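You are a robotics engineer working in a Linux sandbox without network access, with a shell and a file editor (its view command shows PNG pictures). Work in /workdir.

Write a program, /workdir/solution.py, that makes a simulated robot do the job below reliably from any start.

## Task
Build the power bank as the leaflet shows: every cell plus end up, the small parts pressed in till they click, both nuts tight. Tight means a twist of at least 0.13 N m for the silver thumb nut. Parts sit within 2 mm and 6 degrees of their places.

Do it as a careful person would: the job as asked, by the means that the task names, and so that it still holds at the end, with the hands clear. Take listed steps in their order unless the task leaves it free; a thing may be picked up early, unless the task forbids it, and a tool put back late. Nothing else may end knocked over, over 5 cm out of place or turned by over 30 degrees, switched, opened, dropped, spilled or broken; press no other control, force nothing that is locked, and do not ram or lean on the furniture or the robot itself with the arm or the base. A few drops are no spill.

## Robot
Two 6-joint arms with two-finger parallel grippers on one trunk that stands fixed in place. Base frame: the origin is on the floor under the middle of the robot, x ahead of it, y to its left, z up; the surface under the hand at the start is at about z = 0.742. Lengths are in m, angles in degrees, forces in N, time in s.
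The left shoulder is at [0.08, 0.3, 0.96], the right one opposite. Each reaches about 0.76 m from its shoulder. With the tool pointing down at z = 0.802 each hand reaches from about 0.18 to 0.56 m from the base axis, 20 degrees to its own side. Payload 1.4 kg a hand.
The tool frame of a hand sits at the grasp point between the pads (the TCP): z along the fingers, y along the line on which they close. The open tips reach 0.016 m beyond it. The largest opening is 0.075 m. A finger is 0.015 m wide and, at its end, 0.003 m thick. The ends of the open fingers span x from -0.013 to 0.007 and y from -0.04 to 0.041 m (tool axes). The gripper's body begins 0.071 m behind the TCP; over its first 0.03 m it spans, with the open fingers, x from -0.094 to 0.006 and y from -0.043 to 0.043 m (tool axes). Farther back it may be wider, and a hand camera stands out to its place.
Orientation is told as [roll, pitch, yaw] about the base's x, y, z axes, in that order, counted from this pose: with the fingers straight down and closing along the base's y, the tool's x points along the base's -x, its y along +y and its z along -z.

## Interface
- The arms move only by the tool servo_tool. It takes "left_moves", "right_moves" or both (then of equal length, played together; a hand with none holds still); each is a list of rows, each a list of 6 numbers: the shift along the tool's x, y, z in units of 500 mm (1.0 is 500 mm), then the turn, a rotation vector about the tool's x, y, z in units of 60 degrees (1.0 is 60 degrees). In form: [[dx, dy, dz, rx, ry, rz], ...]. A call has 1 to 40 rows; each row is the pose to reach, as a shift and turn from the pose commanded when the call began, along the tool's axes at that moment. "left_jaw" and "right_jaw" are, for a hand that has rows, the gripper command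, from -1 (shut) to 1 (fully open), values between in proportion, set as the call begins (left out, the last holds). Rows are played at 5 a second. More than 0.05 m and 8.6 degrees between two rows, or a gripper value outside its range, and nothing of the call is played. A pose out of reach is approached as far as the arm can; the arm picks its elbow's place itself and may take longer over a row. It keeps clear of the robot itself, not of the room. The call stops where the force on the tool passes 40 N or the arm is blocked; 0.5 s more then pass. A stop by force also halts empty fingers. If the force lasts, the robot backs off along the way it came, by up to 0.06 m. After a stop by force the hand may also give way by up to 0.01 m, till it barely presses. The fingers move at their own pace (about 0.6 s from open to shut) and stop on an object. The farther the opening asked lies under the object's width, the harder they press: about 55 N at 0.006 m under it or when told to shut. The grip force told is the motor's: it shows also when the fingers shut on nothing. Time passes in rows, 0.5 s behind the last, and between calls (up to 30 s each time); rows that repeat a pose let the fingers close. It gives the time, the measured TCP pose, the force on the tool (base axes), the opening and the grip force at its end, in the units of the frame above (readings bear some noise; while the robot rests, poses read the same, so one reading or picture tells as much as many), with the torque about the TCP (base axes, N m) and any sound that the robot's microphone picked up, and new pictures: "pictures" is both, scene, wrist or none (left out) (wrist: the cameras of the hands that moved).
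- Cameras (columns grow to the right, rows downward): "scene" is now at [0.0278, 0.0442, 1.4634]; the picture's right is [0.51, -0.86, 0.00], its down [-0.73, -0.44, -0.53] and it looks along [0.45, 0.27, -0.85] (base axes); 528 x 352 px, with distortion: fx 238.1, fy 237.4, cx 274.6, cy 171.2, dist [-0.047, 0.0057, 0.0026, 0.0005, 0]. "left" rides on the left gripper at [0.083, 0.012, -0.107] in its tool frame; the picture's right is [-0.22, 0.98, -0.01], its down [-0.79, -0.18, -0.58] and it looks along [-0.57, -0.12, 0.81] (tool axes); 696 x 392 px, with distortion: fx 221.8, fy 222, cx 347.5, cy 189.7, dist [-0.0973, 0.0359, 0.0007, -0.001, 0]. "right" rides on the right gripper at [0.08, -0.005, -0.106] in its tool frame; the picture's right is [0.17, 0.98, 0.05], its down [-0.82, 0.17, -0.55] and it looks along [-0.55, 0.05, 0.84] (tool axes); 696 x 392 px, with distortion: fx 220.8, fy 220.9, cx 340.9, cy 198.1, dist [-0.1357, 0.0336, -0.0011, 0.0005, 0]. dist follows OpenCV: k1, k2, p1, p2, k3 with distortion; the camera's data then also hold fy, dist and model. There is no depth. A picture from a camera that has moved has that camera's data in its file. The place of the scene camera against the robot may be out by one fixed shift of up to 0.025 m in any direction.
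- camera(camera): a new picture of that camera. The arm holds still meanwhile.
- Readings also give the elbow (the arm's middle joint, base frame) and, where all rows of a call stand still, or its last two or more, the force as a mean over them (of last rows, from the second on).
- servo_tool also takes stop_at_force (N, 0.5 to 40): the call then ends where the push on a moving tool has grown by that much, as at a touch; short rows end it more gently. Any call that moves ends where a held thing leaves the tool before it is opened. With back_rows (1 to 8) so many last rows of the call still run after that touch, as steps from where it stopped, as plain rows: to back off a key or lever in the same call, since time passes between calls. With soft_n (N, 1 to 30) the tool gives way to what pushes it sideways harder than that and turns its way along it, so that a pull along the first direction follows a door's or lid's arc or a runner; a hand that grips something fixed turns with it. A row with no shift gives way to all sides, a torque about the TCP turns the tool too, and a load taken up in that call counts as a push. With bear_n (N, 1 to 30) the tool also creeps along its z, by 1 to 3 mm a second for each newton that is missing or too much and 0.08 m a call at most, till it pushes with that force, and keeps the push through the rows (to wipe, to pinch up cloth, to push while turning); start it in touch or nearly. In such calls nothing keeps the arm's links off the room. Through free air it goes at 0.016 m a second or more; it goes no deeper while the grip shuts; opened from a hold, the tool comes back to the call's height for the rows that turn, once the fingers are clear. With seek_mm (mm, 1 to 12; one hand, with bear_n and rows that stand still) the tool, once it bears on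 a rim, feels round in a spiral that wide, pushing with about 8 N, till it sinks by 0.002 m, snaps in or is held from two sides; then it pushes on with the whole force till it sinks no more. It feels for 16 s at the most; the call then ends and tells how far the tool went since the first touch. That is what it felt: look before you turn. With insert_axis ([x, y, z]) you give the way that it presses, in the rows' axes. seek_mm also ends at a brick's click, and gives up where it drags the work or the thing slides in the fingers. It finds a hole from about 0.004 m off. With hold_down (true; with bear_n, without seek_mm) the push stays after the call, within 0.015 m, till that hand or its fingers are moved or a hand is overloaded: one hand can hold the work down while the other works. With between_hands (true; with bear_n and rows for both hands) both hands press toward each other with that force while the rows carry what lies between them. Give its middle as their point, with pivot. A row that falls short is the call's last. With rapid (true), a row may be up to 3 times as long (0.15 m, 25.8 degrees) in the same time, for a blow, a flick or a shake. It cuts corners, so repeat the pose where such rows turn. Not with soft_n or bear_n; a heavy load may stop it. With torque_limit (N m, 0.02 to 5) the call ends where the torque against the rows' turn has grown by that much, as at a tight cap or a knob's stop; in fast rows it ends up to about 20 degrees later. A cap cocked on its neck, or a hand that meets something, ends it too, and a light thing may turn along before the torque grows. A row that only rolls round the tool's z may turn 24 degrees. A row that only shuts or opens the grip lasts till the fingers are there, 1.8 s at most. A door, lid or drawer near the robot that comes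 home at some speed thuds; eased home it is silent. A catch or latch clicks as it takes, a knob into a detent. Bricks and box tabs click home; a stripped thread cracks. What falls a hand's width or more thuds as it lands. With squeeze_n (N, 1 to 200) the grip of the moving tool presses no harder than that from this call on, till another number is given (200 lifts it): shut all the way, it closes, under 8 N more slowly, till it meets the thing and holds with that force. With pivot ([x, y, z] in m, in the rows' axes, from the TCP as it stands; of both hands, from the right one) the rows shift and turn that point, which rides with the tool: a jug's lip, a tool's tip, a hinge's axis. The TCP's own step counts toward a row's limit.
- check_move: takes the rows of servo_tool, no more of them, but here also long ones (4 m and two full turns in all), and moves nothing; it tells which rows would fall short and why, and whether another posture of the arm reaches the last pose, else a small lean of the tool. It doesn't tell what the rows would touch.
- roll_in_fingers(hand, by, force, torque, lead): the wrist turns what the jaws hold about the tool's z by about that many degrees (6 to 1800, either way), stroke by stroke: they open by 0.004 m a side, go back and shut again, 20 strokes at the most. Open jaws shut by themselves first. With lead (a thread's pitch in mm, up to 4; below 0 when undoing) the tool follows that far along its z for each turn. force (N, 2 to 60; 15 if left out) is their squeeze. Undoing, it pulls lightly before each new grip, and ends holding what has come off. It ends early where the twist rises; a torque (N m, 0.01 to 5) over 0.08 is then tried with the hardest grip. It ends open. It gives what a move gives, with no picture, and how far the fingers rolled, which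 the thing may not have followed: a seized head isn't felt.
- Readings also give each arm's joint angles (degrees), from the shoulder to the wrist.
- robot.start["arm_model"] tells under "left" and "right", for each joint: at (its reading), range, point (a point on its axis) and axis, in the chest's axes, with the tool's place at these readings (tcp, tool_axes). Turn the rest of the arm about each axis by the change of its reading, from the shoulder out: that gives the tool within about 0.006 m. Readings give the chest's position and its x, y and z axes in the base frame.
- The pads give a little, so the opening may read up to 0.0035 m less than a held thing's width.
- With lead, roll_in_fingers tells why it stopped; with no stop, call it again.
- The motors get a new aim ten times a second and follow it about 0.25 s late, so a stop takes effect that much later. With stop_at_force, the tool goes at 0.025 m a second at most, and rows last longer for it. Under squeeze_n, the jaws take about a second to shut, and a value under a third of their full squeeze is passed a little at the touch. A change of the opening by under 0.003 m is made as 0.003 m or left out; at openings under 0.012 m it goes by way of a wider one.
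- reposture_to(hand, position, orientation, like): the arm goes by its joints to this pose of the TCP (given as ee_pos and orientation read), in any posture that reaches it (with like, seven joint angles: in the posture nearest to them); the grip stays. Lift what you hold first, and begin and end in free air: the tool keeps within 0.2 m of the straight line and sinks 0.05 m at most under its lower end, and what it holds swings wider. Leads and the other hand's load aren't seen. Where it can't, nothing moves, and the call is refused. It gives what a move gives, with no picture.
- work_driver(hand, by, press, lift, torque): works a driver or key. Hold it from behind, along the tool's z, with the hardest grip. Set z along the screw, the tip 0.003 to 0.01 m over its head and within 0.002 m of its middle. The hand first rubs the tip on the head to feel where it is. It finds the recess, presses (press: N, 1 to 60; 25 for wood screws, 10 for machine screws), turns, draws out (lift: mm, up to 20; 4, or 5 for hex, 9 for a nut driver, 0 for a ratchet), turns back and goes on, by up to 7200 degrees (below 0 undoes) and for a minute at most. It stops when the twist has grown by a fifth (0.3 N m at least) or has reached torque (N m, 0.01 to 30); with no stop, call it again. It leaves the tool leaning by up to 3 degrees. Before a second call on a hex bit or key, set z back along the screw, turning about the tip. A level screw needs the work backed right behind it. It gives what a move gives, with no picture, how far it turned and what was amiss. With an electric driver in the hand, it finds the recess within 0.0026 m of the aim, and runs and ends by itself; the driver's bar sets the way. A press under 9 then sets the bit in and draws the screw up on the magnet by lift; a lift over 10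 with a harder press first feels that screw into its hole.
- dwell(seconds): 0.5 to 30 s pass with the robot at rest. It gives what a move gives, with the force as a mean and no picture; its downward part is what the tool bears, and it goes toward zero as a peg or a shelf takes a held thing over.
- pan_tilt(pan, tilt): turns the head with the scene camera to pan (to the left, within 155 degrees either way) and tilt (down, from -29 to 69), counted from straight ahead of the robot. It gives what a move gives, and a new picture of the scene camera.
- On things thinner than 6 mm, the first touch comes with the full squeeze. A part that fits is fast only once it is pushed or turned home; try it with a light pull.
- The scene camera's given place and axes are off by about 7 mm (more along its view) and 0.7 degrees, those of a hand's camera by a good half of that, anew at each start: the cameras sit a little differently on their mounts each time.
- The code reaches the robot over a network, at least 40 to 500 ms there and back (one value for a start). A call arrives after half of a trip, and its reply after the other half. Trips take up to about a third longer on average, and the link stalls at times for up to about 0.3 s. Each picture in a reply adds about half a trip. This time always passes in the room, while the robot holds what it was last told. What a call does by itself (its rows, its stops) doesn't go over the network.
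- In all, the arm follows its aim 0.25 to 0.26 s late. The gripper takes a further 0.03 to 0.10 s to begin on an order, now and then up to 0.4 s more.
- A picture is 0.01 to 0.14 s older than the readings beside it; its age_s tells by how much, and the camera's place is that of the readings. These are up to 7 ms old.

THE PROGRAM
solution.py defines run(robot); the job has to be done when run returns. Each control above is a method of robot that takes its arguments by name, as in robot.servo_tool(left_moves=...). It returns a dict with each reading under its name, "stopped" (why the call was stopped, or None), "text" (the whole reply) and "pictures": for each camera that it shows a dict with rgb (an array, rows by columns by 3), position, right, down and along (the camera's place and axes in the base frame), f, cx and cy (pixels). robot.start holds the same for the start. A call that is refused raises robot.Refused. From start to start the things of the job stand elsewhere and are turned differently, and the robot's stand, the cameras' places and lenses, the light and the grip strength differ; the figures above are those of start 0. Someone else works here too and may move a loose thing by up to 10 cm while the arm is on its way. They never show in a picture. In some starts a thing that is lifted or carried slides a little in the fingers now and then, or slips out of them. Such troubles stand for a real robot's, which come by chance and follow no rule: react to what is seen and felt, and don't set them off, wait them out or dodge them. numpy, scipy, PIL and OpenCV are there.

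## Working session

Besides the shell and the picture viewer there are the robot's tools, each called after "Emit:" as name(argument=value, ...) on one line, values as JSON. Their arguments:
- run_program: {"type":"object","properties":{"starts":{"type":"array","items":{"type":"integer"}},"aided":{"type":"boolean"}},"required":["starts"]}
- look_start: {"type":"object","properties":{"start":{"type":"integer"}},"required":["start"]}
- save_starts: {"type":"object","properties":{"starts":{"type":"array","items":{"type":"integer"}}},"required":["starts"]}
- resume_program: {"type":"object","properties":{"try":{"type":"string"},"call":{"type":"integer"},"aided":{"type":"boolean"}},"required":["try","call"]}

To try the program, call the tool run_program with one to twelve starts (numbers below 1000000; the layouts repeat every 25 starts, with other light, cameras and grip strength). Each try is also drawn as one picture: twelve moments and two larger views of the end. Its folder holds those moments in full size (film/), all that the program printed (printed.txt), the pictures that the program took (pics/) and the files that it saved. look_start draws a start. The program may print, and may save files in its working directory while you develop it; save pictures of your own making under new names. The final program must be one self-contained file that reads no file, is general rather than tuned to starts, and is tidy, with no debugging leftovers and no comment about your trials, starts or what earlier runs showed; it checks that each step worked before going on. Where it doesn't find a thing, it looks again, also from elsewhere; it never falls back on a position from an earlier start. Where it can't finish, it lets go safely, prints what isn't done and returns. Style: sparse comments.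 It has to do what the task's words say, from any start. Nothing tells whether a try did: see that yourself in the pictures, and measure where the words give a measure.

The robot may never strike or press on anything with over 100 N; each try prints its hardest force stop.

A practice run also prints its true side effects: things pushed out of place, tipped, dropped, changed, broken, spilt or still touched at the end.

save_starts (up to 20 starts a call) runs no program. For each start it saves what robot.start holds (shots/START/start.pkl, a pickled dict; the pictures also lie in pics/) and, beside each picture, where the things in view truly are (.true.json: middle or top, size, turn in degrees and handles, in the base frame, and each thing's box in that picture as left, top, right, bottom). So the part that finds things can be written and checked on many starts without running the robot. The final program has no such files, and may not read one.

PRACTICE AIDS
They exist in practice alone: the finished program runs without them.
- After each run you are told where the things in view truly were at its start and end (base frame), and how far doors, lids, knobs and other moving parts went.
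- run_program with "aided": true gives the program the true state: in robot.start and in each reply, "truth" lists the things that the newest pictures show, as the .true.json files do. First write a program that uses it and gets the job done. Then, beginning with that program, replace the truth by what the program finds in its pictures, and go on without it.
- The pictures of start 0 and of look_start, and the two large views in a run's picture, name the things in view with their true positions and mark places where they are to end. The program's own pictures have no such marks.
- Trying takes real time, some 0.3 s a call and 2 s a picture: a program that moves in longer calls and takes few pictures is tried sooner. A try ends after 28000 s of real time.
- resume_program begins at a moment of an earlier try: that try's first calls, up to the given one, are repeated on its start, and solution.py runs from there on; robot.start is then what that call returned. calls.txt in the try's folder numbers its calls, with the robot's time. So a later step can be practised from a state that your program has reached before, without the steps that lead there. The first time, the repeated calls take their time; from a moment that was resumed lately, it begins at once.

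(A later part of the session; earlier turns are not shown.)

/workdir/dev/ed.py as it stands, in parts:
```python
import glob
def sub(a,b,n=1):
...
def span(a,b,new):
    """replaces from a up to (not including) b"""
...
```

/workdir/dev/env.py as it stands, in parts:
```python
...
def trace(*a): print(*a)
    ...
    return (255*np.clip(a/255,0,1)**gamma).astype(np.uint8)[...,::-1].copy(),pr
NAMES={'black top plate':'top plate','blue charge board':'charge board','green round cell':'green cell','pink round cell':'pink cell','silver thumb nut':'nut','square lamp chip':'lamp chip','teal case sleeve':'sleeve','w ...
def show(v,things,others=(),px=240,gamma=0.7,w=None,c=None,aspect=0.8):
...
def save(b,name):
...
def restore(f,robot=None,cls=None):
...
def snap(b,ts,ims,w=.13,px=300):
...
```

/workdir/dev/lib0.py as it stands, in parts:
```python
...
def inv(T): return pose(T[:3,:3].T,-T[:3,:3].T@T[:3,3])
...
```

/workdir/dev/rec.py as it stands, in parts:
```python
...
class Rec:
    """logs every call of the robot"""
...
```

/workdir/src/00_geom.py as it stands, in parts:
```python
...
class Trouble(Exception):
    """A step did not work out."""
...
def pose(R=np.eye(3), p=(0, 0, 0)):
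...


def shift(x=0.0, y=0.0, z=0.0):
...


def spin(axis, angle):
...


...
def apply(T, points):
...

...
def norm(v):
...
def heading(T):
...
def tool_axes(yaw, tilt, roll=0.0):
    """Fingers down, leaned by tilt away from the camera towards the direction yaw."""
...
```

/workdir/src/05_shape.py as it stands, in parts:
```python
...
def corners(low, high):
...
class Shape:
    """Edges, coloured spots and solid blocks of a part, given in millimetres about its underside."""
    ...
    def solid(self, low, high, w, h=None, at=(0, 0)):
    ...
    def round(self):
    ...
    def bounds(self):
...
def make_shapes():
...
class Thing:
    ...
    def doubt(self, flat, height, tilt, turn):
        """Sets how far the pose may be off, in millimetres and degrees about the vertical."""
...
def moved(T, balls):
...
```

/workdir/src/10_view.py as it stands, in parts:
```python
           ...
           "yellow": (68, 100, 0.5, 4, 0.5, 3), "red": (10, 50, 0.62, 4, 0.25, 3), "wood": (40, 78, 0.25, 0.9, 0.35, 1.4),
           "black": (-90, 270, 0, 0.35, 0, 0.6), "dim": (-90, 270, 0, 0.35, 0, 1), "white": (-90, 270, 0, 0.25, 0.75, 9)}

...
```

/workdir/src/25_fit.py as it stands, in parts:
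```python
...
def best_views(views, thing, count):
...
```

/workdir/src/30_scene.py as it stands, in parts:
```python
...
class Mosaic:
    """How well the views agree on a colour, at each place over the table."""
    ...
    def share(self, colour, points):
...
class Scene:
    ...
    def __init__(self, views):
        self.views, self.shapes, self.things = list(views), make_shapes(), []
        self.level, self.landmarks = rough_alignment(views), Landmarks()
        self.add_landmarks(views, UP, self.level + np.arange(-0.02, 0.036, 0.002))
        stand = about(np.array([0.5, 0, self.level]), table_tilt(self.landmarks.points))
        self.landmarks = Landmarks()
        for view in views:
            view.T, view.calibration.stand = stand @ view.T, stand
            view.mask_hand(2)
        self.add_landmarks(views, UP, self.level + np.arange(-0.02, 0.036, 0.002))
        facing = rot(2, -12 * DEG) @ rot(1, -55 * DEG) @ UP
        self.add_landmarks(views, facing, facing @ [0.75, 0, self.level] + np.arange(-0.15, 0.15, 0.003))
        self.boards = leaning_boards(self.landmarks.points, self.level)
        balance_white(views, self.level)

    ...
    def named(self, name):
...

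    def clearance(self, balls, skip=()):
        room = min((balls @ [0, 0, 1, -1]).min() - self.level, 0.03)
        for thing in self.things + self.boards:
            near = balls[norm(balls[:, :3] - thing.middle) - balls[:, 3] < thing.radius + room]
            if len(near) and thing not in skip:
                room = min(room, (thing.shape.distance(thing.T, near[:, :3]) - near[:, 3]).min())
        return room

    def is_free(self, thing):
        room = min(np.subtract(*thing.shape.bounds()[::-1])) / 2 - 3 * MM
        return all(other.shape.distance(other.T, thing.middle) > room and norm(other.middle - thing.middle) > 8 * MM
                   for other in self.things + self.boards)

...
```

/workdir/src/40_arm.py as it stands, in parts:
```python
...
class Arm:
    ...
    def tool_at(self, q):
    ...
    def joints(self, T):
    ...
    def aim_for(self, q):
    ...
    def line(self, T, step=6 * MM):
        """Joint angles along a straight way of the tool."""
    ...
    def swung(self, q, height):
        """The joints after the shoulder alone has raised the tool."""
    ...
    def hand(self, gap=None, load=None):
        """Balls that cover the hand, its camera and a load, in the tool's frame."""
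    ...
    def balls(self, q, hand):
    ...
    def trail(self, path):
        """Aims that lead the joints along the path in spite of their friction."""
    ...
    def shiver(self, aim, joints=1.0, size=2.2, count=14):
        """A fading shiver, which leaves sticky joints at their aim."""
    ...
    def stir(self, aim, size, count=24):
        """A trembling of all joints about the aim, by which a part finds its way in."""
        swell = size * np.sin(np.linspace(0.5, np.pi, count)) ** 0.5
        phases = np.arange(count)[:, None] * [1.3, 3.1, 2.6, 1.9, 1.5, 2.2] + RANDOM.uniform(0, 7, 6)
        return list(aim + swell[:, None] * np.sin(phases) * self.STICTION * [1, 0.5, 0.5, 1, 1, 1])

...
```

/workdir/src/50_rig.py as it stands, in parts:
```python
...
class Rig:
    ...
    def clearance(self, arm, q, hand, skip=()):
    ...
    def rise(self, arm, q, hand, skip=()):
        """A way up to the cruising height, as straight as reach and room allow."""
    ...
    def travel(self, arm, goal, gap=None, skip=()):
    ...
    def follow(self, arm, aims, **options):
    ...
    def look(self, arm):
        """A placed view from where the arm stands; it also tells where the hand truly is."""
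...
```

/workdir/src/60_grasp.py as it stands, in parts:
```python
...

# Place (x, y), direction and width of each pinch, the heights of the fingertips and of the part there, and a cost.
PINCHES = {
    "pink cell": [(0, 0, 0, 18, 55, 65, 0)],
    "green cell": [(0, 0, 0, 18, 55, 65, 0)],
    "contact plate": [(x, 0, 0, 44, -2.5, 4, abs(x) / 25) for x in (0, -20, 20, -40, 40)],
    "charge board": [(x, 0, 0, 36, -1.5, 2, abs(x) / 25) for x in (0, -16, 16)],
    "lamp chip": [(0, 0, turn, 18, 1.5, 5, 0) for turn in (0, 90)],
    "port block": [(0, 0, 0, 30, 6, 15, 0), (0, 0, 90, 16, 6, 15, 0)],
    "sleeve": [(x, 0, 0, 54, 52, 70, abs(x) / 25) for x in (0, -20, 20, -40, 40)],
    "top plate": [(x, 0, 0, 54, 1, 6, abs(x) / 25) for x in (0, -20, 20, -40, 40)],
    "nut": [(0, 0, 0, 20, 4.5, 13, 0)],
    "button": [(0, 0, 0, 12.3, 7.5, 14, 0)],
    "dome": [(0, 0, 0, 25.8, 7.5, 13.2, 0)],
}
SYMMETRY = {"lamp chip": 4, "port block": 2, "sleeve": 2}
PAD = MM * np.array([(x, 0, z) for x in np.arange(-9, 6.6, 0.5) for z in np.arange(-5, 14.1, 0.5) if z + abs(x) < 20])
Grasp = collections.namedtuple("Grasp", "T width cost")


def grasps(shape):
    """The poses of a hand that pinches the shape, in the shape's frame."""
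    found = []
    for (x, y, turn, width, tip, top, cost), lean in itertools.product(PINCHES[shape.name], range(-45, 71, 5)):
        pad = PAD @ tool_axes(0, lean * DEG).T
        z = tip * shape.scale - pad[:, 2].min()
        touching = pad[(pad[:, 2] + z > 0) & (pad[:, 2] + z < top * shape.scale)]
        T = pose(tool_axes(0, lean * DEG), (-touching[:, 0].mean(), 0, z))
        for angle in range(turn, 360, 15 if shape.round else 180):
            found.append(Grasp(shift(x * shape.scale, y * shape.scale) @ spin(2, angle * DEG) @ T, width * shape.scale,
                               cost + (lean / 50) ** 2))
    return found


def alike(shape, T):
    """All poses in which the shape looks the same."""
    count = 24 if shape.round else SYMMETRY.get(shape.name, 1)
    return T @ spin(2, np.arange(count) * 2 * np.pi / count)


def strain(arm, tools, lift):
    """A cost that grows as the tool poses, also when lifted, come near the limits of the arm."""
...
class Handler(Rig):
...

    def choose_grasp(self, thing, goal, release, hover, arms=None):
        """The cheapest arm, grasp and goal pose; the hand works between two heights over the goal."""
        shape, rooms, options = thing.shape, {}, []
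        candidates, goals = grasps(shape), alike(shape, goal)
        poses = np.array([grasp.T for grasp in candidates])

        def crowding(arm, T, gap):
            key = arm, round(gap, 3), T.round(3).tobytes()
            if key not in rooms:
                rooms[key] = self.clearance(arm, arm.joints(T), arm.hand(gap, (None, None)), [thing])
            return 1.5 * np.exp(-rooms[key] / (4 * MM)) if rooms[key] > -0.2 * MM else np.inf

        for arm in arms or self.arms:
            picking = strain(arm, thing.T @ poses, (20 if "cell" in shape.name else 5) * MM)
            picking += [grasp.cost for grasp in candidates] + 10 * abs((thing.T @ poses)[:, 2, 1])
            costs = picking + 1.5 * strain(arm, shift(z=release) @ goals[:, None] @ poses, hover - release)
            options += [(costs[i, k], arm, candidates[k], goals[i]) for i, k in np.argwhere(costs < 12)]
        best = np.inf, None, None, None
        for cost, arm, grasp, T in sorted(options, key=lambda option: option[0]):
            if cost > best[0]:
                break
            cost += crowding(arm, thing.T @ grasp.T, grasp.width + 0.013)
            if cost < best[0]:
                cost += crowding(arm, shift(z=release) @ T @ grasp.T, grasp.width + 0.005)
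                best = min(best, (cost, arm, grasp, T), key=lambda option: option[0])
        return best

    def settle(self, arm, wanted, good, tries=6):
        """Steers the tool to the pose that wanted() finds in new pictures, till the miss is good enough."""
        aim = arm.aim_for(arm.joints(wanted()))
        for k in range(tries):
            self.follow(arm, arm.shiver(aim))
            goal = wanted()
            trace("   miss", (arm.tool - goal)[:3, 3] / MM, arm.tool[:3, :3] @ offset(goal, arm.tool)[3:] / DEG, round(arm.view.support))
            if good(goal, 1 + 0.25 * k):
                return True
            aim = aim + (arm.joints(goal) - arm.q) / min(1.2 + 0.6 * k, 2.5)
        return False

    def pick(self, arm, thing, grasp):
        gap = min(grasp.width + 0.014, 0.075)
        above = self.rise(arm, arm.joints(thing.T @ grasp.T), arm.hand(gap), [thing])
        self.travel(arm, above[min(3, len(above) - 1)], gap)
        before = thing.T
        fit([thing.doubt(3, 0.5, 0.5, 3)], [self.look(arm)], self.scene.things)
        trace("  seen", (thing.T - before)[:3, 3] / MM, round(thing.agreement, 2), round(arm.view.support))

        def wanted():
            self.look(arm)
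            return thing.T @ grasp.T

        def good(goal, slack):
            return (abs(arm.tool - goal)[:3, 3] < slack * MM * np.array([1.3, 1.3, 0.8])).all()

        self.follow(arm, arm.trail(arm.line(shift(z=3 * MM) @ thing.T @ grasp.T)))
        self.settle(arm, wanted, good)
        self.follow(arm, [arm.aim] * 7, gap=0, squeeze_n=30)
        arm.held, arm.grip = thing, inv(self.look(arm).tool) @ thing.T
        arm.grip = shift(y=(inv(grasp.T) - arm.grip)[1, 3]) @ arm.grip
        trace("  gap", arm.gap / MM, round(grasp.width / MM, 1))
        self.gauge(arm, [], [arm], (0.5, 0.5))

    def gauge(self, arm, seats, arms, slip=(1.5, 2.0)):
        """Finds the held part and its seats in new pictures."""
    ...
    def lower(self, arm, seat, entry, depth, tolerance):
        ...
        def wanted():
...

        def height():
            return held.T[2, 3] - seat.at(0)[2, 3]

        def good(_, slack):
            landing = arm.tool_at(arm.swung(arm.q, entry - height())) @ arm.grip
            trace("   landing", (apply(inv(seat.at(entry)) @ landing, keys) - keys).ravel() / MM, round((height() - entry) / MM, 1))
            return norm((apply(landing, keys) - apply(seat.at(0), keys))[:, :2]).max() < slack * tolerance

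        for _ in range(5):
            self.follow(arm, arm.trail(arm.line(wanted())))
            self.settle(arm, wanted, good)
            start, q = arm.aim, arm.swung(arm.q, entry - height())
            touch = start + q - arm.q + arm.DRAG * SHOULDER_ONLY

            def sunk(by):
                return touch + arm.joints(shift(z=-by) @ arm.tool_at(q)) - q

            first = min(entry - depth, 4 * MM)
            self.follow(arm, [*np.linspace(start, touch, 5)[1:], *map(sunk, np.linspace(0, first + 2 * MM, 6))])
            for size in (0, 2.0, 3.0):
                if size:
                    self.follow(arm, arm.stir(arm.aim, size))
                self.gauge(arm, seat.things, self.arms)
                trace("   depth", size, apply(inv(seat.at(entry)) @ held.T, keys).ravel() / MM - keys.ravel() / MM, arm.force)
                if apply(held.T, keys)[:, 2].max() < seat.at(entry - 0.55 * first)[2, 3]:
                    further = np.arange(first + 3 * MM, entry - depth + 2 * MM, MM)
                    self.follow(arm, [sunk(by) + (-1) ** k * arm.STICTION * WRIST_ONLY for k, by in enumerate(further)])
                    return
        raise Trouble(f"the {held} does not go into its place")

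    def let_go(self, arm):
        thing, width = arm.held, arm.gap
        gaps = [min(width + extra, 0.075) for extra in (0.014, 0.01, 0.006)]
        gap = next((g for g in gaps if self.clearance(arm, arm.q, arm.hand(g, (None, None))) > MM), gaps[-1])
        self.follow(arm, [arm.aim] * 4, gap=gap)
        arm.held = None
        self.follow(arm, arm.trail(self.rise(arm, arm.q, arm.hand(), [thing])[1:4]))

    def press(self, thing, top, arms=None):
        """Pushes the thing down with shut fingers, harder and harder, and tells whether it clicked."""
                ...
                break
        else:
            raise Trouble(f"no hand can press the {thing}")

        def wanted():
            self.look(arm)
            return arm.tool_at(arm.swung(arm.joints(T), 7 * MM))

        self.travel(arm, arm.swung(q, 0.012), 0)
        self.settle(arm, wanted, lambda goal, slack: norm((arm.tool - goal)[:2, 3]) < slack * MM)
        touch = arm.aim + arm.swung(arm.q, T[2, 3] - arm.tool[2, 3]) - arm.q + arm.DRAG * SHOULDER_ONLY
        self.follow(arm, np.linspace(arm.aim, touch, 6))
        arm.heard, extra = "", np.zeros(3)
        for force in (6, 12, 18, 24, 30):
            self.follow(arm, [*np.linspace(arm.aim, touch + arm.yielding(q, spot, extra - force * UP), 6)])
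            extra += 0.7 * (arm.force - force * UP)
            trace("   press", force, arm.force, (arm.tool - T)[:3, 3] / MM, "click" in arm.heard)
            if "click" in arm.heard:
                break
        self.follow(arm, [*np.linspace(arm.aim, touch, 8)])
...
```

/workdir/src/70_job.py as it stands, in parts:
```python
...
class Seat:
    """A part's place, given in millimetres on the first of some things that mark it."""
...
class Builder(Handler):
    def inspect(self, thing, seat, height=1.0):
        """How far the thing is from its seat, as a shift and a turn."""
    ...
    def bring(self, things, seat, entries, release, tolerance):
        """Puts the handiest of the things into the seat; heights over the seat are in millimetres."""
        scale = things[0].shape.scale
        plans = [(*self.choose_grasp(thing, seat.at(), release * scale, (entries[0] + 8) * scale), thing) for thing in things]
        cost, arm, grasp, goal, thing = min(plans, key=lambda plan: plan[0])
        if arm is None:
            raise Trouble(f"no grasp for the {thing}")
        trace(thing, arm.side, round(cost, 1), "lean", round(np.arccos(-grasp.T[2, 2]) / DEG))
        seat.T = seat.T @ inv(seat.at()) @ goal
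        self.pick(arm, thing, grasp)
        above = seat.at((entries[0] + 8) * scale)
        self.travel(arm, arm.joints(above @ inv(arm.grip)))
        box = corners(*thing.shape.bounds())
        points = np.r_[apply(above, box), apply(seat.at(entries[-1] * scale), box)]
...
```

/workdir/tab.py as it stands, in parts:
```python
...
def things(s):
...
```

```bash
cd /workdir && python - <<'E'
import sys;sys.path.insert(0,'dev')
from ed import *
span('# Place (x, y), direction and width','def alike(','''# Place (x, y), direction and width of each pinch, the heights of the fingertips and of the part there, and a cost.
PINCHES = {
    "pink cell": [(0, 0, 0, 18, 55, 65, 0)],
    "green cell": [(0, 0, 0, 18, 55, 65, 0)],
    "contact plate": [(x, 0, 0, 44, z, 4, abs(x) / 25 + (z == 0)) for x in (0, -20, 20, -40, 40) for z in (-2.5, 0)],
    "charge board": [(x, 0, 0, 36, z, 2, abs(x) / 25 + 3 * (z == 0)) for x in (0, -16, 16) for z in (-2, 0)],
    "lamp chip": [(0, 0, turn, 18, 1, 5, 0) for turn in (0, 90)],
    "port block": [(0, 0, 0, 30, 6, 15, 0), (0, 0, 90, 16, 6, 15, 0)],
    "sleeve": [(x, 0, 0, 54, 52, 70, abs(x) / 25) for x in (0, -20, 20, -40, 40)],
    "top plate": [(x, 0, 0, 54, 0.5, 6, abs(x) / 25) for x in (0, -20, 20, -40, 40)],
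    "nut": [(0, 0, 0, 20, 4.5, 13, 0)],
    "button": [(0, 0, 0, 12.3, 7.5, 14, 0)],
    "dome": [(0, 0, 0, 25.8, 7.5, 13.2, 0)],
}
SYMMETRY = {"lamp chip": 4, "port block": 2, "sleeve": 2}
PAD = MM * np.array([(x, 0, z) for x in np.arange(-9, 6.6, 0.5) for z in np.arange(-5, 14.1, 0.5) if z + abs(x) < 20])
# A hand that comes with a twist turns the part into line as it shuts.
Grasp = collections.namedtuple("Grasp", "T approach width opening cost")
Plan = collections.namedtuple("Plan", "cost thing arm grasp goal")


def grasps(shape):
    """The poses of a hand that pinches the shape, in the shape's frame."""
    found, scale = [], shape.scale
    for (x, y, turn, width, tip, top, cost), lean in itertools.product(PINCHES[shape.name], range(-45, 71, 5)):
        pad = PAD @ tool_axes(0, lean * DEG).T
        z = tip * scale - pad[:, 2].min()
        touching = pad[(pad[:, 2] + z > 0) & (pad[:, 2] + z < top * scale)]
        T = pose(tool_axes(0, lean * DEG), (-touching[:, 0].mean(), 0, z))
        twists = (0, 12, -12, 24, -24, 35, -35) if width > 30 else (0,)
        for angle, twist in itertools.product(range(turn, 360, 15 if shape.round else 180), twists):
            opening = width * scale / np.cos(twist * DEG) + 16 * MM * abs(np.tan(twist * DEG)) + 14 * MM
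            if opening < 0.084:
                poses = shift(x * scale, y * scale) @ spin(2, DEG * np.array([angle, angle + twist])) @ T
                found.append(Grasp(*poses, width * scale, min(opening, 0.075), cost + (lean / 50) ** 2 + abs(twist) / 8))
    return found


''')
span('    def choose_grasp(','    def settle(','''    def choose_grasp(self, thing, goal, release, hover):
        """The cheapest plan to take the thing to the goal, over which the hand works between two heights."""
        shape, rooms, options = thing.shape, {}, []
        candidates, goals = grasps(shape), alike(shape, goal)
        poses, approaches = (np.array(column) for column in list(zip(*candidates))[:2])

        def crowding(arm, T, gap):
            key = arm, round(gap, 3), T.round(3).tobytes()
            if key not in rooms:
                rooms[key] = self.clearance(arm, arm.joints(T), arm.hand(gap, (None, None)), [thing])
            return 1.5 * np.exp(-rooms[key] / (4 * MM)) if rooms[key] > -MM else np.inf

        for arm in self.arms:
            picking = strain(arm, thing.T @ approaches, (20 if "cell" in shape.name else 5) * MM)
            picking += [grasp.cost for grasp in candidates] + 10 * abs((thing.T @ poses)[:, 2, 1])
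            costs = picking + 1.5 * strain(arm, shift(z=release) @ goals[:, None] @ poses, hover - release)
            options += [Plan(costs[i, k], thing, arm, candidates[k], goals[i]) for i, k in np.argwhere(costs < 16)]
        best = Plan(np.inf, thing, None, None, None)
        for cost, _, arm, grasp, T in sorted(options, key=lambda plan: plan.cost):
            if cost > best.cost:
                break
            cost += crowding(arm, thing.T @ grasp.approach, grasp.opening)
            if cost < best.cost:
                cost += crowding(arm, shift(z=release) @ T @ grasp.T, grasp.width + 0.005)
                turned = moved(shift(z=3 * MM) @ thing.T @ grasp.approach @ inv(grasp.T), shape.balls())
                if cost < best.cost and (np.allclose(grasp.T, grasp.approach) or self.scene.clearance(turned, [thing]) > 0):
                    best = Plan(cost, thing, arm, grasp, T)
        return best

    def choose_stopover(self, thing, goal, release, hover):
        """A plan that sets the thing down where a new grasp leads on to the goal; its cost covers both."""
        shape, start, candidates = thing.shape, thing.T, grasps(thing.shape)
        spots = self.scene.free_spots(thing)[:, None] @ spin(2, np.arange(24) * 15 * DEG)
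        poses, approaches, _, _, own = (np.array(column) for column in zip(*candidates))
        coming, going = np.full((2,) + spots.shape[:2], np.inf)
        for arm in self.arms:
            picking = strain(arm, start @ approaches, 5 * MM) + 10 * abs((start @ poses)[:, 2, 1])
            placing = strain(arm, shift(z=release) @ alike(shape, goal)[:, None] @ poses, hover - release).min(0)
            for total, costs in (coming, own + picking), (going, own + placing + shape.round * (poses[:, 1, 1] < 0.99) * 99):
                for k in np.argsort(costs)[:min(12, (costs < 16).sum())]:
                    np.minimum(total, costs[k] + strain(arm, spots @ poses[k], 5 * MM), out=total)
        going = np.min([np.roll(going, k, 1) for k in range(0, 24, 24 // len(alike(shape, goal)))], axis=0)
        remoteness = sum(norm(spots[..., :2, 3] - arm.base[:2]) for arm in self.arms)
        costs = coming + np.minimum(going, 30) + 3 * remoteness + RANDOM.uniform(0, 0.5, going.shape)
        best = Plan(np.inf, thing, None, None, None)
        for tried in range(25):
            k = np.unravel_index(costs.argmin(), costs.shape)
            if costs[k] == np.inf or (tried > 5 and best.cost < 30):
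                break
            costs += 3 * np.exp(-norm(spots[..., :3, 3] - spots[k][:3, 3]) / 0.05 - norm(spots[..., :3, 0] - spots[k][:3, 0]) * (not shape.round))
            plan = self.choose_grasp(thing, spots[k], MM, 8 * MM)
            thing.T = spots[k]
            onward = min(self.choose_grasp(thing, goal, release, hover).cost, 30 + 20 * remoteness[k])
            thing.T = start
            best = min(best, plan._replace(cost=plan.cost + onward), key=lambda plan: plan.cost)
        return best

''')
sub("def grasps(shape):",'@functools.lru_cache(4)\ndef grasps(shape):')
span("    def pick(self","        before = thing.T\n",'''    def pick(self, arm, thing, grasp):
        above = self.rise(arm, arm.joints(thing.T @ grasp.approach), arm.hand(grasp.opening), [thing])
        self.travel(arm, above[min(3, len(above) - 1)], grasp.opening)
''')
sub("            return thing.T @ grasp.T\n","            return thing.T @ grasp.approach\n")
sub("shift(z=3 * MM) @ thing.T @ grasp.T)))","shift(z=3 * MM) @ thing.T @ grasp.approach)))")
sub("inv(self.look(arm).tool) @ thing.T\n","inv(self.look(arm).tool) @ thing.T @ grasp.approach @ inv(grasp.T)\n")
sub("    def let_go(self",'''    def set_down(self, arm, goal):
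        self.travel(arm, arm.joints(shift(z=8 * MM) @ goal @ inv(arm.grip)))
        self.follow(arm, arm.shiver(arm.aim_for(arm.joints(shift(z=8 * MM) @ goal @ inv(arm.grip)))))
        self.gauge(arm, [], [arm])
        self.follow(arm, arm.trail(arm.line(shift(z=goal[2, 3] - arm.held.T[2, 3] - 2 * MM) @ arm.tool, 1.5 * MM)))
        self.gauge(arm, [], [arm])
        thing = arm.held
        self.let_go(arm)
        thing.T = pose(rot(2, heading(thing.T @ inv(goal))) @ goal[:3, :3], (*thing.T[:2, 3], goal[2, 3]))

    def let_go(self''')
span("        plans = [(*self.choose","        self.pick(arm, thing, grasp)\n",'''        task = seat.at(), release * scale, (entries[0] + 8) * scale
        for _ in range(4):
            cost, thing, arm, grasp, goal = min((self.choose_grasp(t, *task) for t in things), key=lambda plan: plan.cost)
            stopover = cost > 9 and self.choose_stopover(thing, *task)
            if not stopover or stopover.cost >= cost + 3:
                break
            trace("stopover", thing, stopover.arm.side, round(stopover.cost, 1), round(cost, 1), stopover.goal[:3, 3] / MM)
            self.pick(stopover.arm, thing, stopover.grasp)
            self.set_down(stopover.arm, stopover.goal)
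        if arm is None:
            raise Trouble(f"no grasp for the {thing}")
        trace(thing, arm.side, round(cost, 1), "lean", round(np.arccos(-grasp.T[2, 2]) / DEG))
        seat.T = seat.T @ inv(seat.at()) @ goal
''')
sub('''"white": (-90, 270, 0, 0.25, 0.75, 9)}''','''"white": (-90, 270, 0, 0.25, 0.75, 9),
           "table": (-90, 270, 0, 0.18, 0.55, 1.6)}''')
sub("    def is_free(self",'''    def free_spots(self, thing):
        """Places on the bare table and on the risers where the thing may be set down."""
        room = max(thing.shape.bounds()[1, :2]) * 0.8
        cells = np.argwhere(self.bare[::8, ::8] > room) * 8 * Mosaic.PITCH
        places = [(*(self.AREA[0] + cell[::-1]), self.level) for cell in cells]
        places = [p for p in places if self.clearance(np.array([[*p, 0]]) + [0, 0, 0.01, 0], [thing], False, 1) > room + 0.015]
        places += [riser.T[:3, 3] for riser in self.risers if min(riser.radius / thing.radius, 1) > 0.3
                   and self.clearance(moved(riser.T, np.zeros((1, 4))), [thing, riser], False, 1) > 0.02]
        return pose(p=np.reshape(places, (-1, 3)))

    def map_table(self, mosaic):
        bare = (mosaic.share("table", np.array([[0, 0, self.level]])) > 0.6).astype(np.uint8)
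        cells = [(apply(thing.T, corners(*thing.shape.bounds()))[:, :2] - self.AREA[0]) / mosaic.PITCH for thing in self.things]
        known = cv2.fillConvexPoly(0 * bare, cv2.convexHull(np.concatenate(cells).astype(np.int32)), 1)
        known = cv2.distanceTransform(1 - known, cv2.DIST_L2, 3) * mosaic.PITCH < 0.07
        self.bare = cv2.distanceTransform(bare * known, cv2.DIST_L2, 3) * mosaic.PITCH
        self.risers = [Thing(Shape("riser").solid(-9, 0, *1.15 * thing.shape.bounds()[1, :2] / MM), thing.T)
                       for thing in self.things if thing.T[2, 3] > self.level + 7 * MM and not thing.shape.round
                       and thing is not self.holder]

    def is_free(self''')
sub('''    def clearance(self, balls, skip=()):
        room = min((balls @ [0, 0, 1, -1]).min() - self.level, 0.03)
        for thing in self.things + self.boards:''','''    def clearance(self, balls, skip=(), table=True, room=0.03):
        if table:
            room = min((balls @ [0, 0, 1, -1]).min() - self.level, room)
        for thing in self.things + self.boards + self.risers:''')
sub("        self.views, self.shapes, self.things = list(views), make_shapes(), []","        self.views, self.shapes, self.things, self.risers = list(views), make_shapes(), [], []")
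sub("            if len(near) and thing not in skip:","            if len(near) and thing not in skip:")
from env import *
b=restore('021_start8/c7',None,Builder);sc=b.scene
for v in sc.views: v.__dict__.pop('colours',0)
sc.map_table(Mosaic(sc.views,*sc.AREA));print(len(sc.risers))
class R: n=376
b.robot=R;save(b,'runs/021_start8/c8')
for n,z,rel,hov in(('contact plate',69,0,38),('charge board',73,2,10),('lamp chip',75,0,10),('sleeve',19,0,62),('top plate',89,0,18)):
    t=sc.named(n)[0];task=Seat([sc.holder],(0,0),z).at(),rel*MM,hov*MM;t0=time.time();p=b.choose_grasp(t,*task);t1=time.time();s=b.choose_stopover(t,*task)
    print(n,p.cost,len(sc.free_spots(t)),s.cost,s.arm and (s.arm.side,s.goal[:3,3],s.grasp.cost),t1-t0,time.time()-t1)
E
```

```text
4
SAVED runs/021_start8/c8 call 376
contact plate 6.0386043106150735 21 4.853395379071776 ('right', array([ 0.44, -0.36,  0.75]), 1.61) 0.10363507270812988 2.843670129776001
charge board 1.319571919180546 68 3.5591449360972045 ('right', array([ 0.39, -0.29,  0.75]), 0.010000000000000002) 0.07603311538696289 4.341272592544556
lamp chip 1.189251537666982 217 3.3294631601134617 ('right', array([ 0.4 , -0.05,  0.74]), 0.04000000000000001) 0.031363725662231445 1.381089210510254
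sleeve 8.785615512152665 16 1.8966505865530192 ('left', array([ 0.3 , -0.07,  0.74]), 1.0) 0.04521656036376953 0.2450873851776123
top plate 0.6197864586898335 12 4.01933434227098 ('right', array([ 0.3 , -0.07,  0.74]), 0.25) 0.03869819641113281 1.1105475425720215
```

```bash
cd /workdir && cat > solution.py <<'E'
import sys; sys.path.insert(0,'/workdir/dev')
from env import *
import env
from rec import Rec
np.set_printoptions(precision=1)
def run(robot):
    env.trace=lambda *a:str(a[0]).strip() in('miss','gauge') or print(*a)
    robot=Rec(robot);b=restore('021_start8/c8',robot,Builder);sc=b.scene;H=sc.holder;ims=[];N=lambda n:sc.named(n)[0]
    P,B=N('contact plate'),N('charge board')
    for t,seat,en,rel,tol,top in((P,Seat([H],(0,0),69),[30],0,[.8],0),(B,Seat([P],(0,0),4),[3],2,[.7],(-2,0,2.4)),(N('lamp chip'),Seat([B],LAMP_AT,2.4),[2],0,[.7],(0,0,5.5)),(N('port block'),Seat([B],PORT_AT,2.4),[2],0,[.7],(0,0,15))):
        for a in b.arms: a.heard=''
        try: a,t=b.bring([t],seat,en,rel,tol)
        finally: snap(b,[t,seat.things[0]],ims,px=370)
        b.let_go(a);print('click' in a.heard);b.inspect(t,seat,2);save(b,t.shape.name[:4])
        if top: b.press(t,np.array(top)*t.shape.scale);b.inspect(t,seat,1);save(b,t.shape.name[:4]+'2')
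E
rm -f v/a.png; python -c "import solution"
```

```text
(no output)
```

Emit:
resume_program(try="021_start8", call=376, aided=true)

```text
start 8: the program crashed; ended at 965 s after 164 calls; force stops 0; side effects: pb plate is still touched; pb board is still touched; picture: runs/023_start8/film.png
truly, at the start (base frame, m): pink round cell middle [0.51, 0.075, 0.782], turned -61.0 degrees; pink round cell middle [0.47, 0.046, 0.782], turned 116.0 degrees; pink round cell middle [0.481, 0.116, 0.782], turned -127.0 degrees; pink round cell middle [0.43, 0.017, 0.782], turned 120.0 degrees; green round cell middle [0.551, 0.105, 0.782], turned 103.0 degrees; green round cell middle [0.4, 0.057, 0.782], turned 96.0 degrees; green round cell middle [0.661, 0.178, 0.777], turned -135.0 degrees; green round cell middle [0.441, 0.086, 0.782], turned -55.0 degrees; teal case sleeve middle [0.647, 0.036, 0.78], turned -39.0 degrees; yellow contact plate middle [0.448, -0.35, 0.758], turned 30.0 degrees; black top plate middle [0.598, -0.185, 0.759], turned -141.0 degrees; blue charge board middle [0.4, -0.287, 0.758], turned -132.0 degrees; white port block middle [0.27, -0.231, 0.752], turned 150.0 degrees; square lamp chip middle [0.331, -0.384, 0.758], turned 53.0 degrees; silver thumb nut middle [0.374, 0.0, 0.751], turned 23.0 degrees; silver thumb nut middle [0.391, -0.139, 0.751], turned 63.0 degrees
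truly, at the end (base frame, m): pink round cell middle [0.496, -0.136, 0.789], turned 153.0 degrees; pink round cell middle [0.47, -0.168, 0.789], turned -142.0 degrees; pink round cell middle [0.51, -0.119, 0.789], turned 108.0 degrees; green round cell middle [0.468, -0.139, 0.789], turned 0.0 degrees; green round cell middle [0.493, -0.106, 0.789], turned 91.0 degrees; green round cell middle [0.454, -0.155, 0.789], turned 152.0 degrees; green round cell middle [0.48, -0.122, 0.789], turned -75.0 degrees; teal case sleeve middle [0.647, 0.036, 0.78], turned -39.0 degrees; yellow contact plate middle [0.483, -0.137, 0.824], turned -128.0 degrees; black top plate middle [0.598, -0.185, 0.759], turned -141.0 degrees; blue charge board middle [0.483, -0.137, 0.831], turned -129.0 degrees; white port block middle [0.27, -0.231, 0.752], turned 150.0 degrees; silver thumb nut middle [0.374, 0.0, 0.751], turned 23.0 degrees; silver thumb nut middle [0.391, -0.139, 0.751], turned 63.0 degrees; white lamp dome middle [0.388, -0.095, 0.754], turned -4.0 degrees; red push button middle [0.499, -0.238, 0.752], turned -12.0 degrees
  depth 0 [-1.1  0.4  0.5 -1.1  1.1 -0.1] [1.9 0.5 4.8]
   depth 2.0 [-1.3  0.4  0.6 -1.3  1.  -0. ] [-5.6 -2.5  2.4]
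   depth 3.0 [  0.6  -1.  -11.6   0.6   0.2 -10.6] [-1.3 -0.6 -0.7]
False
  inspect contact plate [ 1.2 -0.4  0.8  0.   0.4  0.2] 0.63 0.87 [ 1.3 -0.4 69.8]
SAVED cont call 435
charge board right 2.5 lean 5
  seen [0.2 0.5 1.1] 0.73 87
  gap 35.1 35.6
   landing [-0.5 -1.5 -0.3 -0.5 -1.3  0.3] 3.0
   landing [-0.4 -0.9 -0.  -0.4 -0.8  0. ] 2.2
   landing [ 0.4 -0.2 -0.3  0.4 -0.2  0.2] 4.7
   depth 0 [-1.   0.3  1.  -1.   0.4  0.5] [0.8 0.  2.8]
   depth 2.0 [-1.6  2.3  0.5 -1.6  2.1 -0. ] [3.3 1.1 5.1]
   depth 3.0 [-1.6  2.3  0.6 -1.6  1.9 -0.1] [2.3 0.5 4. ]
   landing [ 1.1 -1.  -0.2  1.1 -1.2  0.2] 2.2
   landing [-0.   1.  -0.1 -0.   1.1  0. ] 2.8
   landing [ 0.5  0.8 -0.   0.5  1.1 -0. ] 2.6
   landing [ 0.1 -0.1 -0.2  0.1  0.3  0.2] 3.2
   depth 0 [ 0.4 -0.2  0.9  0.4  0.   0.5] [-1.2 -0.5  1. ]
   depth 2.0 [ 0.1  0.3  0.5  0.1 -0.   0.4] [-1.8  0.   3.1]
   depth 3.0 [0.4 0.2 0.5 0.4 0.3 0.3] [-0.2  0.9  3.3]
   landing [ 1.3 -0.2 -0.   1.3 -0.2  0. ] 2.1
   landing [ 0.6  0.3 -0.1  0.6  0.5  0.1] 2.5
   depth 0 [0.4 0.1 1.1 0.4 0.3 1.2] [-1.   0.1  0.6]
   depth 2.0 [0.3 0.  0.3 0.3 0.2 1. ] [-0.4 -0.3  2.5]
   depth 3.0 [ 0.3  0.2  0.7  0.3 -0.1  0.9] [0.6 1.3 2.1]
   landing [ 0.1 -0.5  0.1  0.   0.3 -0.2] 3.4
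   depth 0 [ 0.3 -0.5  0.8  0.3  0.1  0.5] [-1.7  0.1  0.4]
   depth 2.0 [ 0.5  0.2  0.6  0.5 -0.1  0.4] [-1.4  0.1  3. ]
   depth 3.0 [0.5 0.  0.6 0.5 0.1 0.6] [-1.2 -0.7  2.8]
   landing [-0.1 -0.6  0.  -0.1 -0.4 -0. ] 1.9
   depth 0 [ 0.9 -0.2  1.   0.9 -0.2  0.6] [-2.6 -1.1  1. ]
   depth 2.0 [ 0.8 -0.1  0.6  0.8  0.2  0.4] [0.6 0.2 3.7]
   depth 3.0 [ 0.4 -0.1  0.6  0.4 -0.1  0.5] [-1.  -0.4  2.7]
Traceback (most recent call last):
  File "solution.py", line 12, in run
    try: a,t=b.bring([t],seat,en,rel,tol)
             ~~~~~~~^^^^^^^^^^^^^^^^^^^^^
  File "/workdir/src/70_job.py", line 50, in bring
    self.lower(arm, seat, entry * scale, depth * scale, slack * MM)
    ~~~~~~~~~~^^^^^^^^^^^^^^^^^^^^^^^^^^^^^^^^^^^^^^^^^^^^^^^^^^^^^
  File "/workdir/src/60_grasp.py", line 198, in lower
    raise Trouble(f"the {held} does not go into its place")
env.Trouble: the charge board does not go into its place
```

```bash
cd /workdir; head -32 runs/023_start8/printed.txt
```

```text
contact plate right 6.0 lean 5
  seen [0.6 0.6 0.2] 0.93 72
  gap 45.3 43.5
   landing [ 1.4  0.1 -0.1  1.4  0.4  0.1] 2.5
   landing [-0.2  0.4 -0.1 -0.2  0.8  0. ] 3.0
   depth 0 [-1.9  1.2  0.7 -1.9  1.7 -0. ] [-0.2  0.5  1.8]
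   depth 2.0 [-2.2  1.8  0.6 -2.3  1.9 -0.1] [-4.5 -2.9  2.6]
   depth 3.0 [-6.1  1.   1.  -6.2  2.2 -2.9] [-3.4 -0.9  0.8]
   landing [-0.3  0.2 -0.  -0.3  0.6 -0. ] 3.0
   depth 0 [-1.1  0.4  0.5 -1.1  1.1 -0.1] [1.9 0.5 4.8]
   depth 2.0 [-1.3  0.4  0.6 -1.3  1.  -0. ] [-5.6 -2.5  2.4]
   depth 3.0 [  0.6  -1.  -11.6   0.6   0.2 -10.6] [-1.3 -0.6 -0.7]
False
  inspect contact plate [ 1.2 -0.4  0.8  0.   0.4  0.2] 0.63 0.87 [ 1.3 -0.4 69.8]
SAVED cont call 435
charge board right 2.5 lean 5
  seen [0.2 0.5 1.1] 0.73 87
  gap 35.1 35.6
   landing [-0.5 -1.5 -0.3 -0.5 -1.3  0.3] 3.0
   landing [-0.4 -0.9 -0.  -0.4 -0.8  0. ] 2.2
   landing [ 0.4 -0.2 -0.3  0.4 -0.2  0.2] 4.7
   depth 0 [-1.   0.3  1.  -1.   0.4  0.5] [0.8 0.  2.8]
   depth 2.0 [-1.6  2.3  0.5 -1.6  2.1 -0. ] [3.3 1.1 5.1]
   depth 3.0 [-1.6  2.3  0.6 -1.6  1.9 -0.1] [2.3 0.5 4. ]
   landing [ 1.1 -1.  -0.2  1.1 -1.2  0.2] 2.2
   landing [-0.   1.  -0.1 -0.   1.1  0. ] 2.8
   landing [ 0.5  0.8 -0.   0.5  1.1 -0. ] 2.6
   landing [ 0.1 -0.1 -0.2  0.1  0.3  0.2] 3.2
   depth 0 [ 0.4 -0.2  0.9  0.4  0.   0.5] [-1.2 -0.5  1. ]
   depth 2.0 [ 0.1  0.3  0.5  0.1 -0.   0.4] [-1.8  0.   3.1]
   depth 3.0 [0.4 0.2 0.5 0.4 0.3 0.3] [-0.2  0.9  3.3]
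   landing [ 1.3 -0.2 -0.   1.3 -0.2  0. ] 2.1
```

View /workdir/v/a.png

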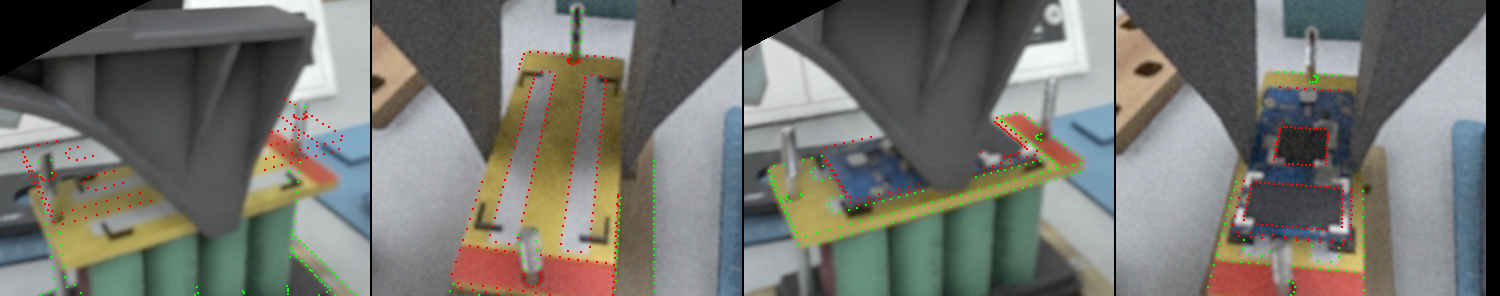

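```bash
cd /workdir && python - <<'E'
import sys;sys.path.insert(0,'dev')
from ed import *
span("    def settle(","    def pick(",'''    def settle(self, arm, goal, miss, tries=6):
        """Steers the joints to the goal till the miss, in shares of what is allowed, is small enough."""
        aim, T = arm.aim_for(goal), arm.tool_at(goal)
        way = arm.trail(arm.line(T))
        for k in range(tries):
            self.follow(arm, way + arm.shiver(aim))
            self.look(arm)
            trace("   miss", (arm.tool - T)[:3, 3] / MM, round(miss(), 1), round(arm.view.support))
            if miss() < 1 + 0.2 * k:
                break
            aim, way = aim + (arm.joints(T) - arm.q) / min(1.2 + 0.6 * k, 2.5), []

''')
span("        def wanted():\n            self.look(arm)\n            return thing.T","        self.follow(arm, [arm.aim] * 7",'''        T = thing.T @ grasp.approach
        allowed = MM * np.array([1.5, 1.5, 1.5 if thing.shape.box[1, 2] > 30 else 0.6])
        self.settle(arm, arm.joints(T), lambda: (abs(arm.tool - T)[:3, 3] / allowed).max())
''')
span("        def wanted():\n            self.gauge","    def set_down",'''        def height():
            return held.T[2, 3] - seat.at()[2, 3]

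        def aside(T):
            return norm((apply(T, keys) - apply(seat.at(), keys))[:, :2]).max() / tolerance

        def inside():
            self.look(arm)
            trace("   depth", apply(inv(seat.at(entry)) @ held.T, keys[held.shape.round:]).ravel() / MM - keys[held.shape.round:].ravel() / MM, arm.force)
            if entry < 3 * MM and aside(held.T) < 1 and height() < entry + 1.5 * MM:
                return True
            return apply(held.T, keys)[:, 2].max() < seat.at(entry - min(0.6 * entry, 2 * MM))[2, 3] and aside(held.T) < 3

        for _ in range(10):
            self.gauge(arm, seat.things, self.arms)
            self.settle(arm, arm.swung(arm.joints(seat.at(entry) @ inv(arm.grip)), 3 * MM),
                        lambda: aside(arm.tool_at(arm.swung(arm.q, entry - height())) @ arm.grip))
            start, down = arm.aim, arm.swung(arm.q, -MM) - arm.q
            touch = start + down * (height() - entry) / MM
            self.follow(arm, np.linspace(start, touch + 3 * down + arm.DRAG * SHOULDER_ONLY, 8))
            if inside():
                break
            self.follow(arm, arm.stir(touch, 2.2, 36) + np.linspace(-2, 4.5, 36)[:, None] * down)
            if inside():
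                break
        else:
            raise Trouble(f"the {held} does not go into its place")
        if height() > depth + 0.5 * MM:
            way = arm.trail(arm.line(shift(z=depth - MM - height()) @ arm.tool, 1.2 * MM))
            self.follow(arm, [aim + (-1) ** k * 1.5 * arm.STICTION * WRIST_ONLY for k, aim in enumerate(way)] + way[-1:])

''')
sub("        return list(aim + swell[:, None] * np.sin(phases) * self.STICTION * [1, 0.5, 0.5, 1, 1, 1])","        return aim + swell[:, None] * np.sin(phases) * self.STICTION * [0.7, 1, 0.7, 1, 1, 1]")
span("        def wanted():\n            self.look(arm)\n            return arm.tool_at","        touch = arm.aim + arm.swung",'''        self.travel(arm, arm.swung(q, 0.012), 0)
        above = arm.tool_at(arm.swung(q, 7 * MM))
        self.settle(arm, arm.joints(above), lambda: norm((arm.tool - above)[:2, 3]) / (1.2 * MM))
''')
sub("for x in (0, -16, 16) for z in (-2, 0)]","for x in (0, -16, 16) for z in (-1.5, 0)]")
E
cat > solution.py <<'E'
import sys; sys.path.insert(0,'/workdir/dev')
from env import *
import env
from rec import Rec
np.set_printoptions(precision=1)
def run(robot):
    env.trace=lambda *a:str(a[0]).strip() in('miss','gauge') or print(*a)
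    robot=Rec(robot);b=restore('016_start8/s0',robot,Builder);robot.n=45;sc=b.scene;H=sc.holder;ims=[];N=lambda n:sc.named(n)[0]
    for v in sc.views: v.__dict__.pop('colours',0)
    P,B=N('top plate'),N('charge board');B.T=shift(z=.0016)@B.T;fit([B.doubt(1,1,1,1)],best_views(sc.views,B,8));sc.map_table(Mosaic(sc.views,*sc.AREA))
    for t,seat,en,rel,tol,top in((N('lamp chip'),Seat([B],LAMP_AT,2.4),[2],0,[.7],(0,0,5.5)),(N('sleeve'),Seat([H],(0,0),19),[54,3],0,[2,.8],0),(P,Seat([H],(0,0),89),[10],0,[.7],0),
        (N('button'),Seat([P],BUTTON_AT,0),[6],0,[.7],(0,0,14)),(N('dome'),Seat([P],LAMP_AT,0),[6],0,[.7],(0,0,15.5))):
      try:
        for a in b.arms: a.heard=''
        try: a,t=b.bring([t],seat,en,rel,tol)
        finally: [b.look(a) for a in b.arms];snap(b,[t,seat.things[0]],ims,px=370,w=.07 if top else .15)
        b.let_go(a);print('click' in a.heard);b.inspect(t,seat,3)
        if top: b.press(t,np.array(top)*t.shape.scale);b.inspect(t,seat,2)
      except Trouble as e: print(e);break
      save(b,t.shape.name[:3])
E
rm -f v/a.png; python -c "import solution"
```

```text
(no output)
```

Emit:
resume_program(try="016_start8", call=45, aided=true)

```text
start 8: the program ran to its end; ended at 342 s after 118 calls; force stops 0; side effects: pb led is still touched; picture: runs/024_start8/film.png
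truly, at the start (base frame, m): pink round cell middle [0.51, 0.075, 0.782], turned -61.0 degrees; pink round cell middle [0.47, 0.046, 0.782], turned 116.0 degrees; pink round cell middle [0.481, 0.116, 0.782], turned -127.0 degrees; pink round cell middle [0.43, 0.017, 0.782], turned 120.0 degrees; green round cell middle [0.551, 0.105, 0.782], turned 103.0 degrees; green round cell middle [0.4, 0.057, 0.782], turned 96.0 degrees; green round cell middle [0.661, 0.178, 0.777], turned -135.0 degrees; green round cell middle [0.441, 0.086, 0.782], turned -55.0 degrees; teal case sleeve middle [0.647, 0.036, 0.78], turned -39.0 degrees; yellow contact plate middle [0.448, -0.35, 0.758], turned 30.0 degrees; black top plate middle [0.598, -0.185, 0.759], turned -141.0 degrees; blue charge board middle [0.4, -0.287, 0.758], turned -132.0 degrees; white port block middle [0.27, -0.231, 0.752], turned 150.0 degrees; square lamp chip middle [0.331, -0.384, 0.758], turned 53.0 degrees; silver thumb nut middle [0.374, 0.0, 0.751], turned 23.0 degrees; silver thumb nut middle [0.391, -0.139, 0.751], turned 63.0 degrees
truly, at the end (base frame, m): pink round cell middle [0.47, 0.046, 0.782], turned 116.0 degrees; pink round cell middle [0.43, 0.017, 0.782], turned 120.0 degrees; green round cell middle [0.4, 0.057, 0.782], turned 96.0 degrees; green round cell middle [0.661, 0.178, 0.777], turned -135.0 degrees; green round cell middle [0.441, 0.086, 0.782], turned -55.0 degrees; teal case sleeve middle [0.647, 0.036, 0.78], turned -39.0 degrees; yellow contact plate middle [0.448, -0.348, 0.758], turned 31.0 degrees; black top plate middle [0.598, -0.185, 0.759], turned -141.0 degrees; blue charge board middle [0.405, -0.283, 0.758], turned -133.0 degrees; white port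 block middle [0.27, -0.231, 0.752], turned 150.0 degrees; square lamp chip middle [0.406, -0.281, 0.763], turned 44.0 degrees; silver thumb nut middle [0.374, 0.0, 0.751], turned 23.0 degrees; silver thumb nut middle [0.391, -0.139, 0.751], turned 63.0 degrees; white lamp dome middle [0.388, -0.095, 0.754], turned -4.0 degrees; red push button middle [0.499, -0.238, 0.752], turned -12.0 degrees; blue parts mat middle [0.382, -0.334, 0.75], turned -127.0 degrees
lamp chip right 1.8 lean 10
  seen [-0.  -0.  -0.1] 0.97 54
  gap 17.4 17.8
   depth [ 1.9 -1.1  4.2  1.9 -1.1  4.3] [-0.4 -0.3  5.2]
   depth [ 0.4 -0.2  4.3  0.4 -0.3  4.4] [-1.3 -0.3  4.6]
   depth [ 0.8 -1.4  3.6  0.8 -1.4  3.6] [-1.1 -0.2  4.4]
   depth [-0.2  3.1  3.5 -0.2  3.   3.5] [-0.4 -0.4  3.1]
   depth [ 2.  -1.8  4.2  2.  -1.9  4.3] [-2.4  0.   5.9]
   depth [1.9 1.7 4.  1.9 1.6 4.2] [-0.8  0.   4.4]
   depth [ 1.6 -1.4  3.2  1.6 -1.3  3.3] [-0.6 -0.3  4.8]
   depth [1.3 0.9 2.7 1.3 0.9 2.8] [0.8 0.1 3.3]
   depth [ 1.2 -0.7  3.1  1.2 -0.7  3.2] [-0.4 -0.9  5. ]
   depth [0.2 1.3 3.1 0.2 1.2 3.2] [-5.1  0.1  5.2]
   depth [ 1.6 -0.8  2.5  1.6 -0.8  2.6] [-1.9  0.4  4.5]
   depth [0.9 2.4 2.5 0.9 2.3 2.6] [-2.8  1.4  3.3]
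   depth [ 1.9 -0.8  2.8  1.9 -0.8  2.9] [-0.7 -0.5  4.6]
   depth [1.5 0.9 2.9 1.5 0.8 3. ] [ 0.3 -0.3  3.1]
   depth [ 1.1 -1.7  3.2  1.1 -1.7  3.3] [-2.4 -1.2  5.4]
   depth [-0.2  2.4  3.5 -0.2  2.3  3.5] [ 0.3 -0.6  4.6]
   depth [ 1.4 -1.4  3.4  1.4 -1.4  3.5] [-2.7  0.7  6.8]
   depth [2.3 0.5 3.5 2.3 0.4 3.6] [ 3.1 -1.   3.5]
   depth [ 1.5 -1.5  3.   1.5 -1.6  3.1] [-1.1  0.1  4.3]
   depth [2.1 0.5 2.8 2.1 0.5 3. ] [-2.1  0.6  2.7]
the lamp chip does not go into its place
```

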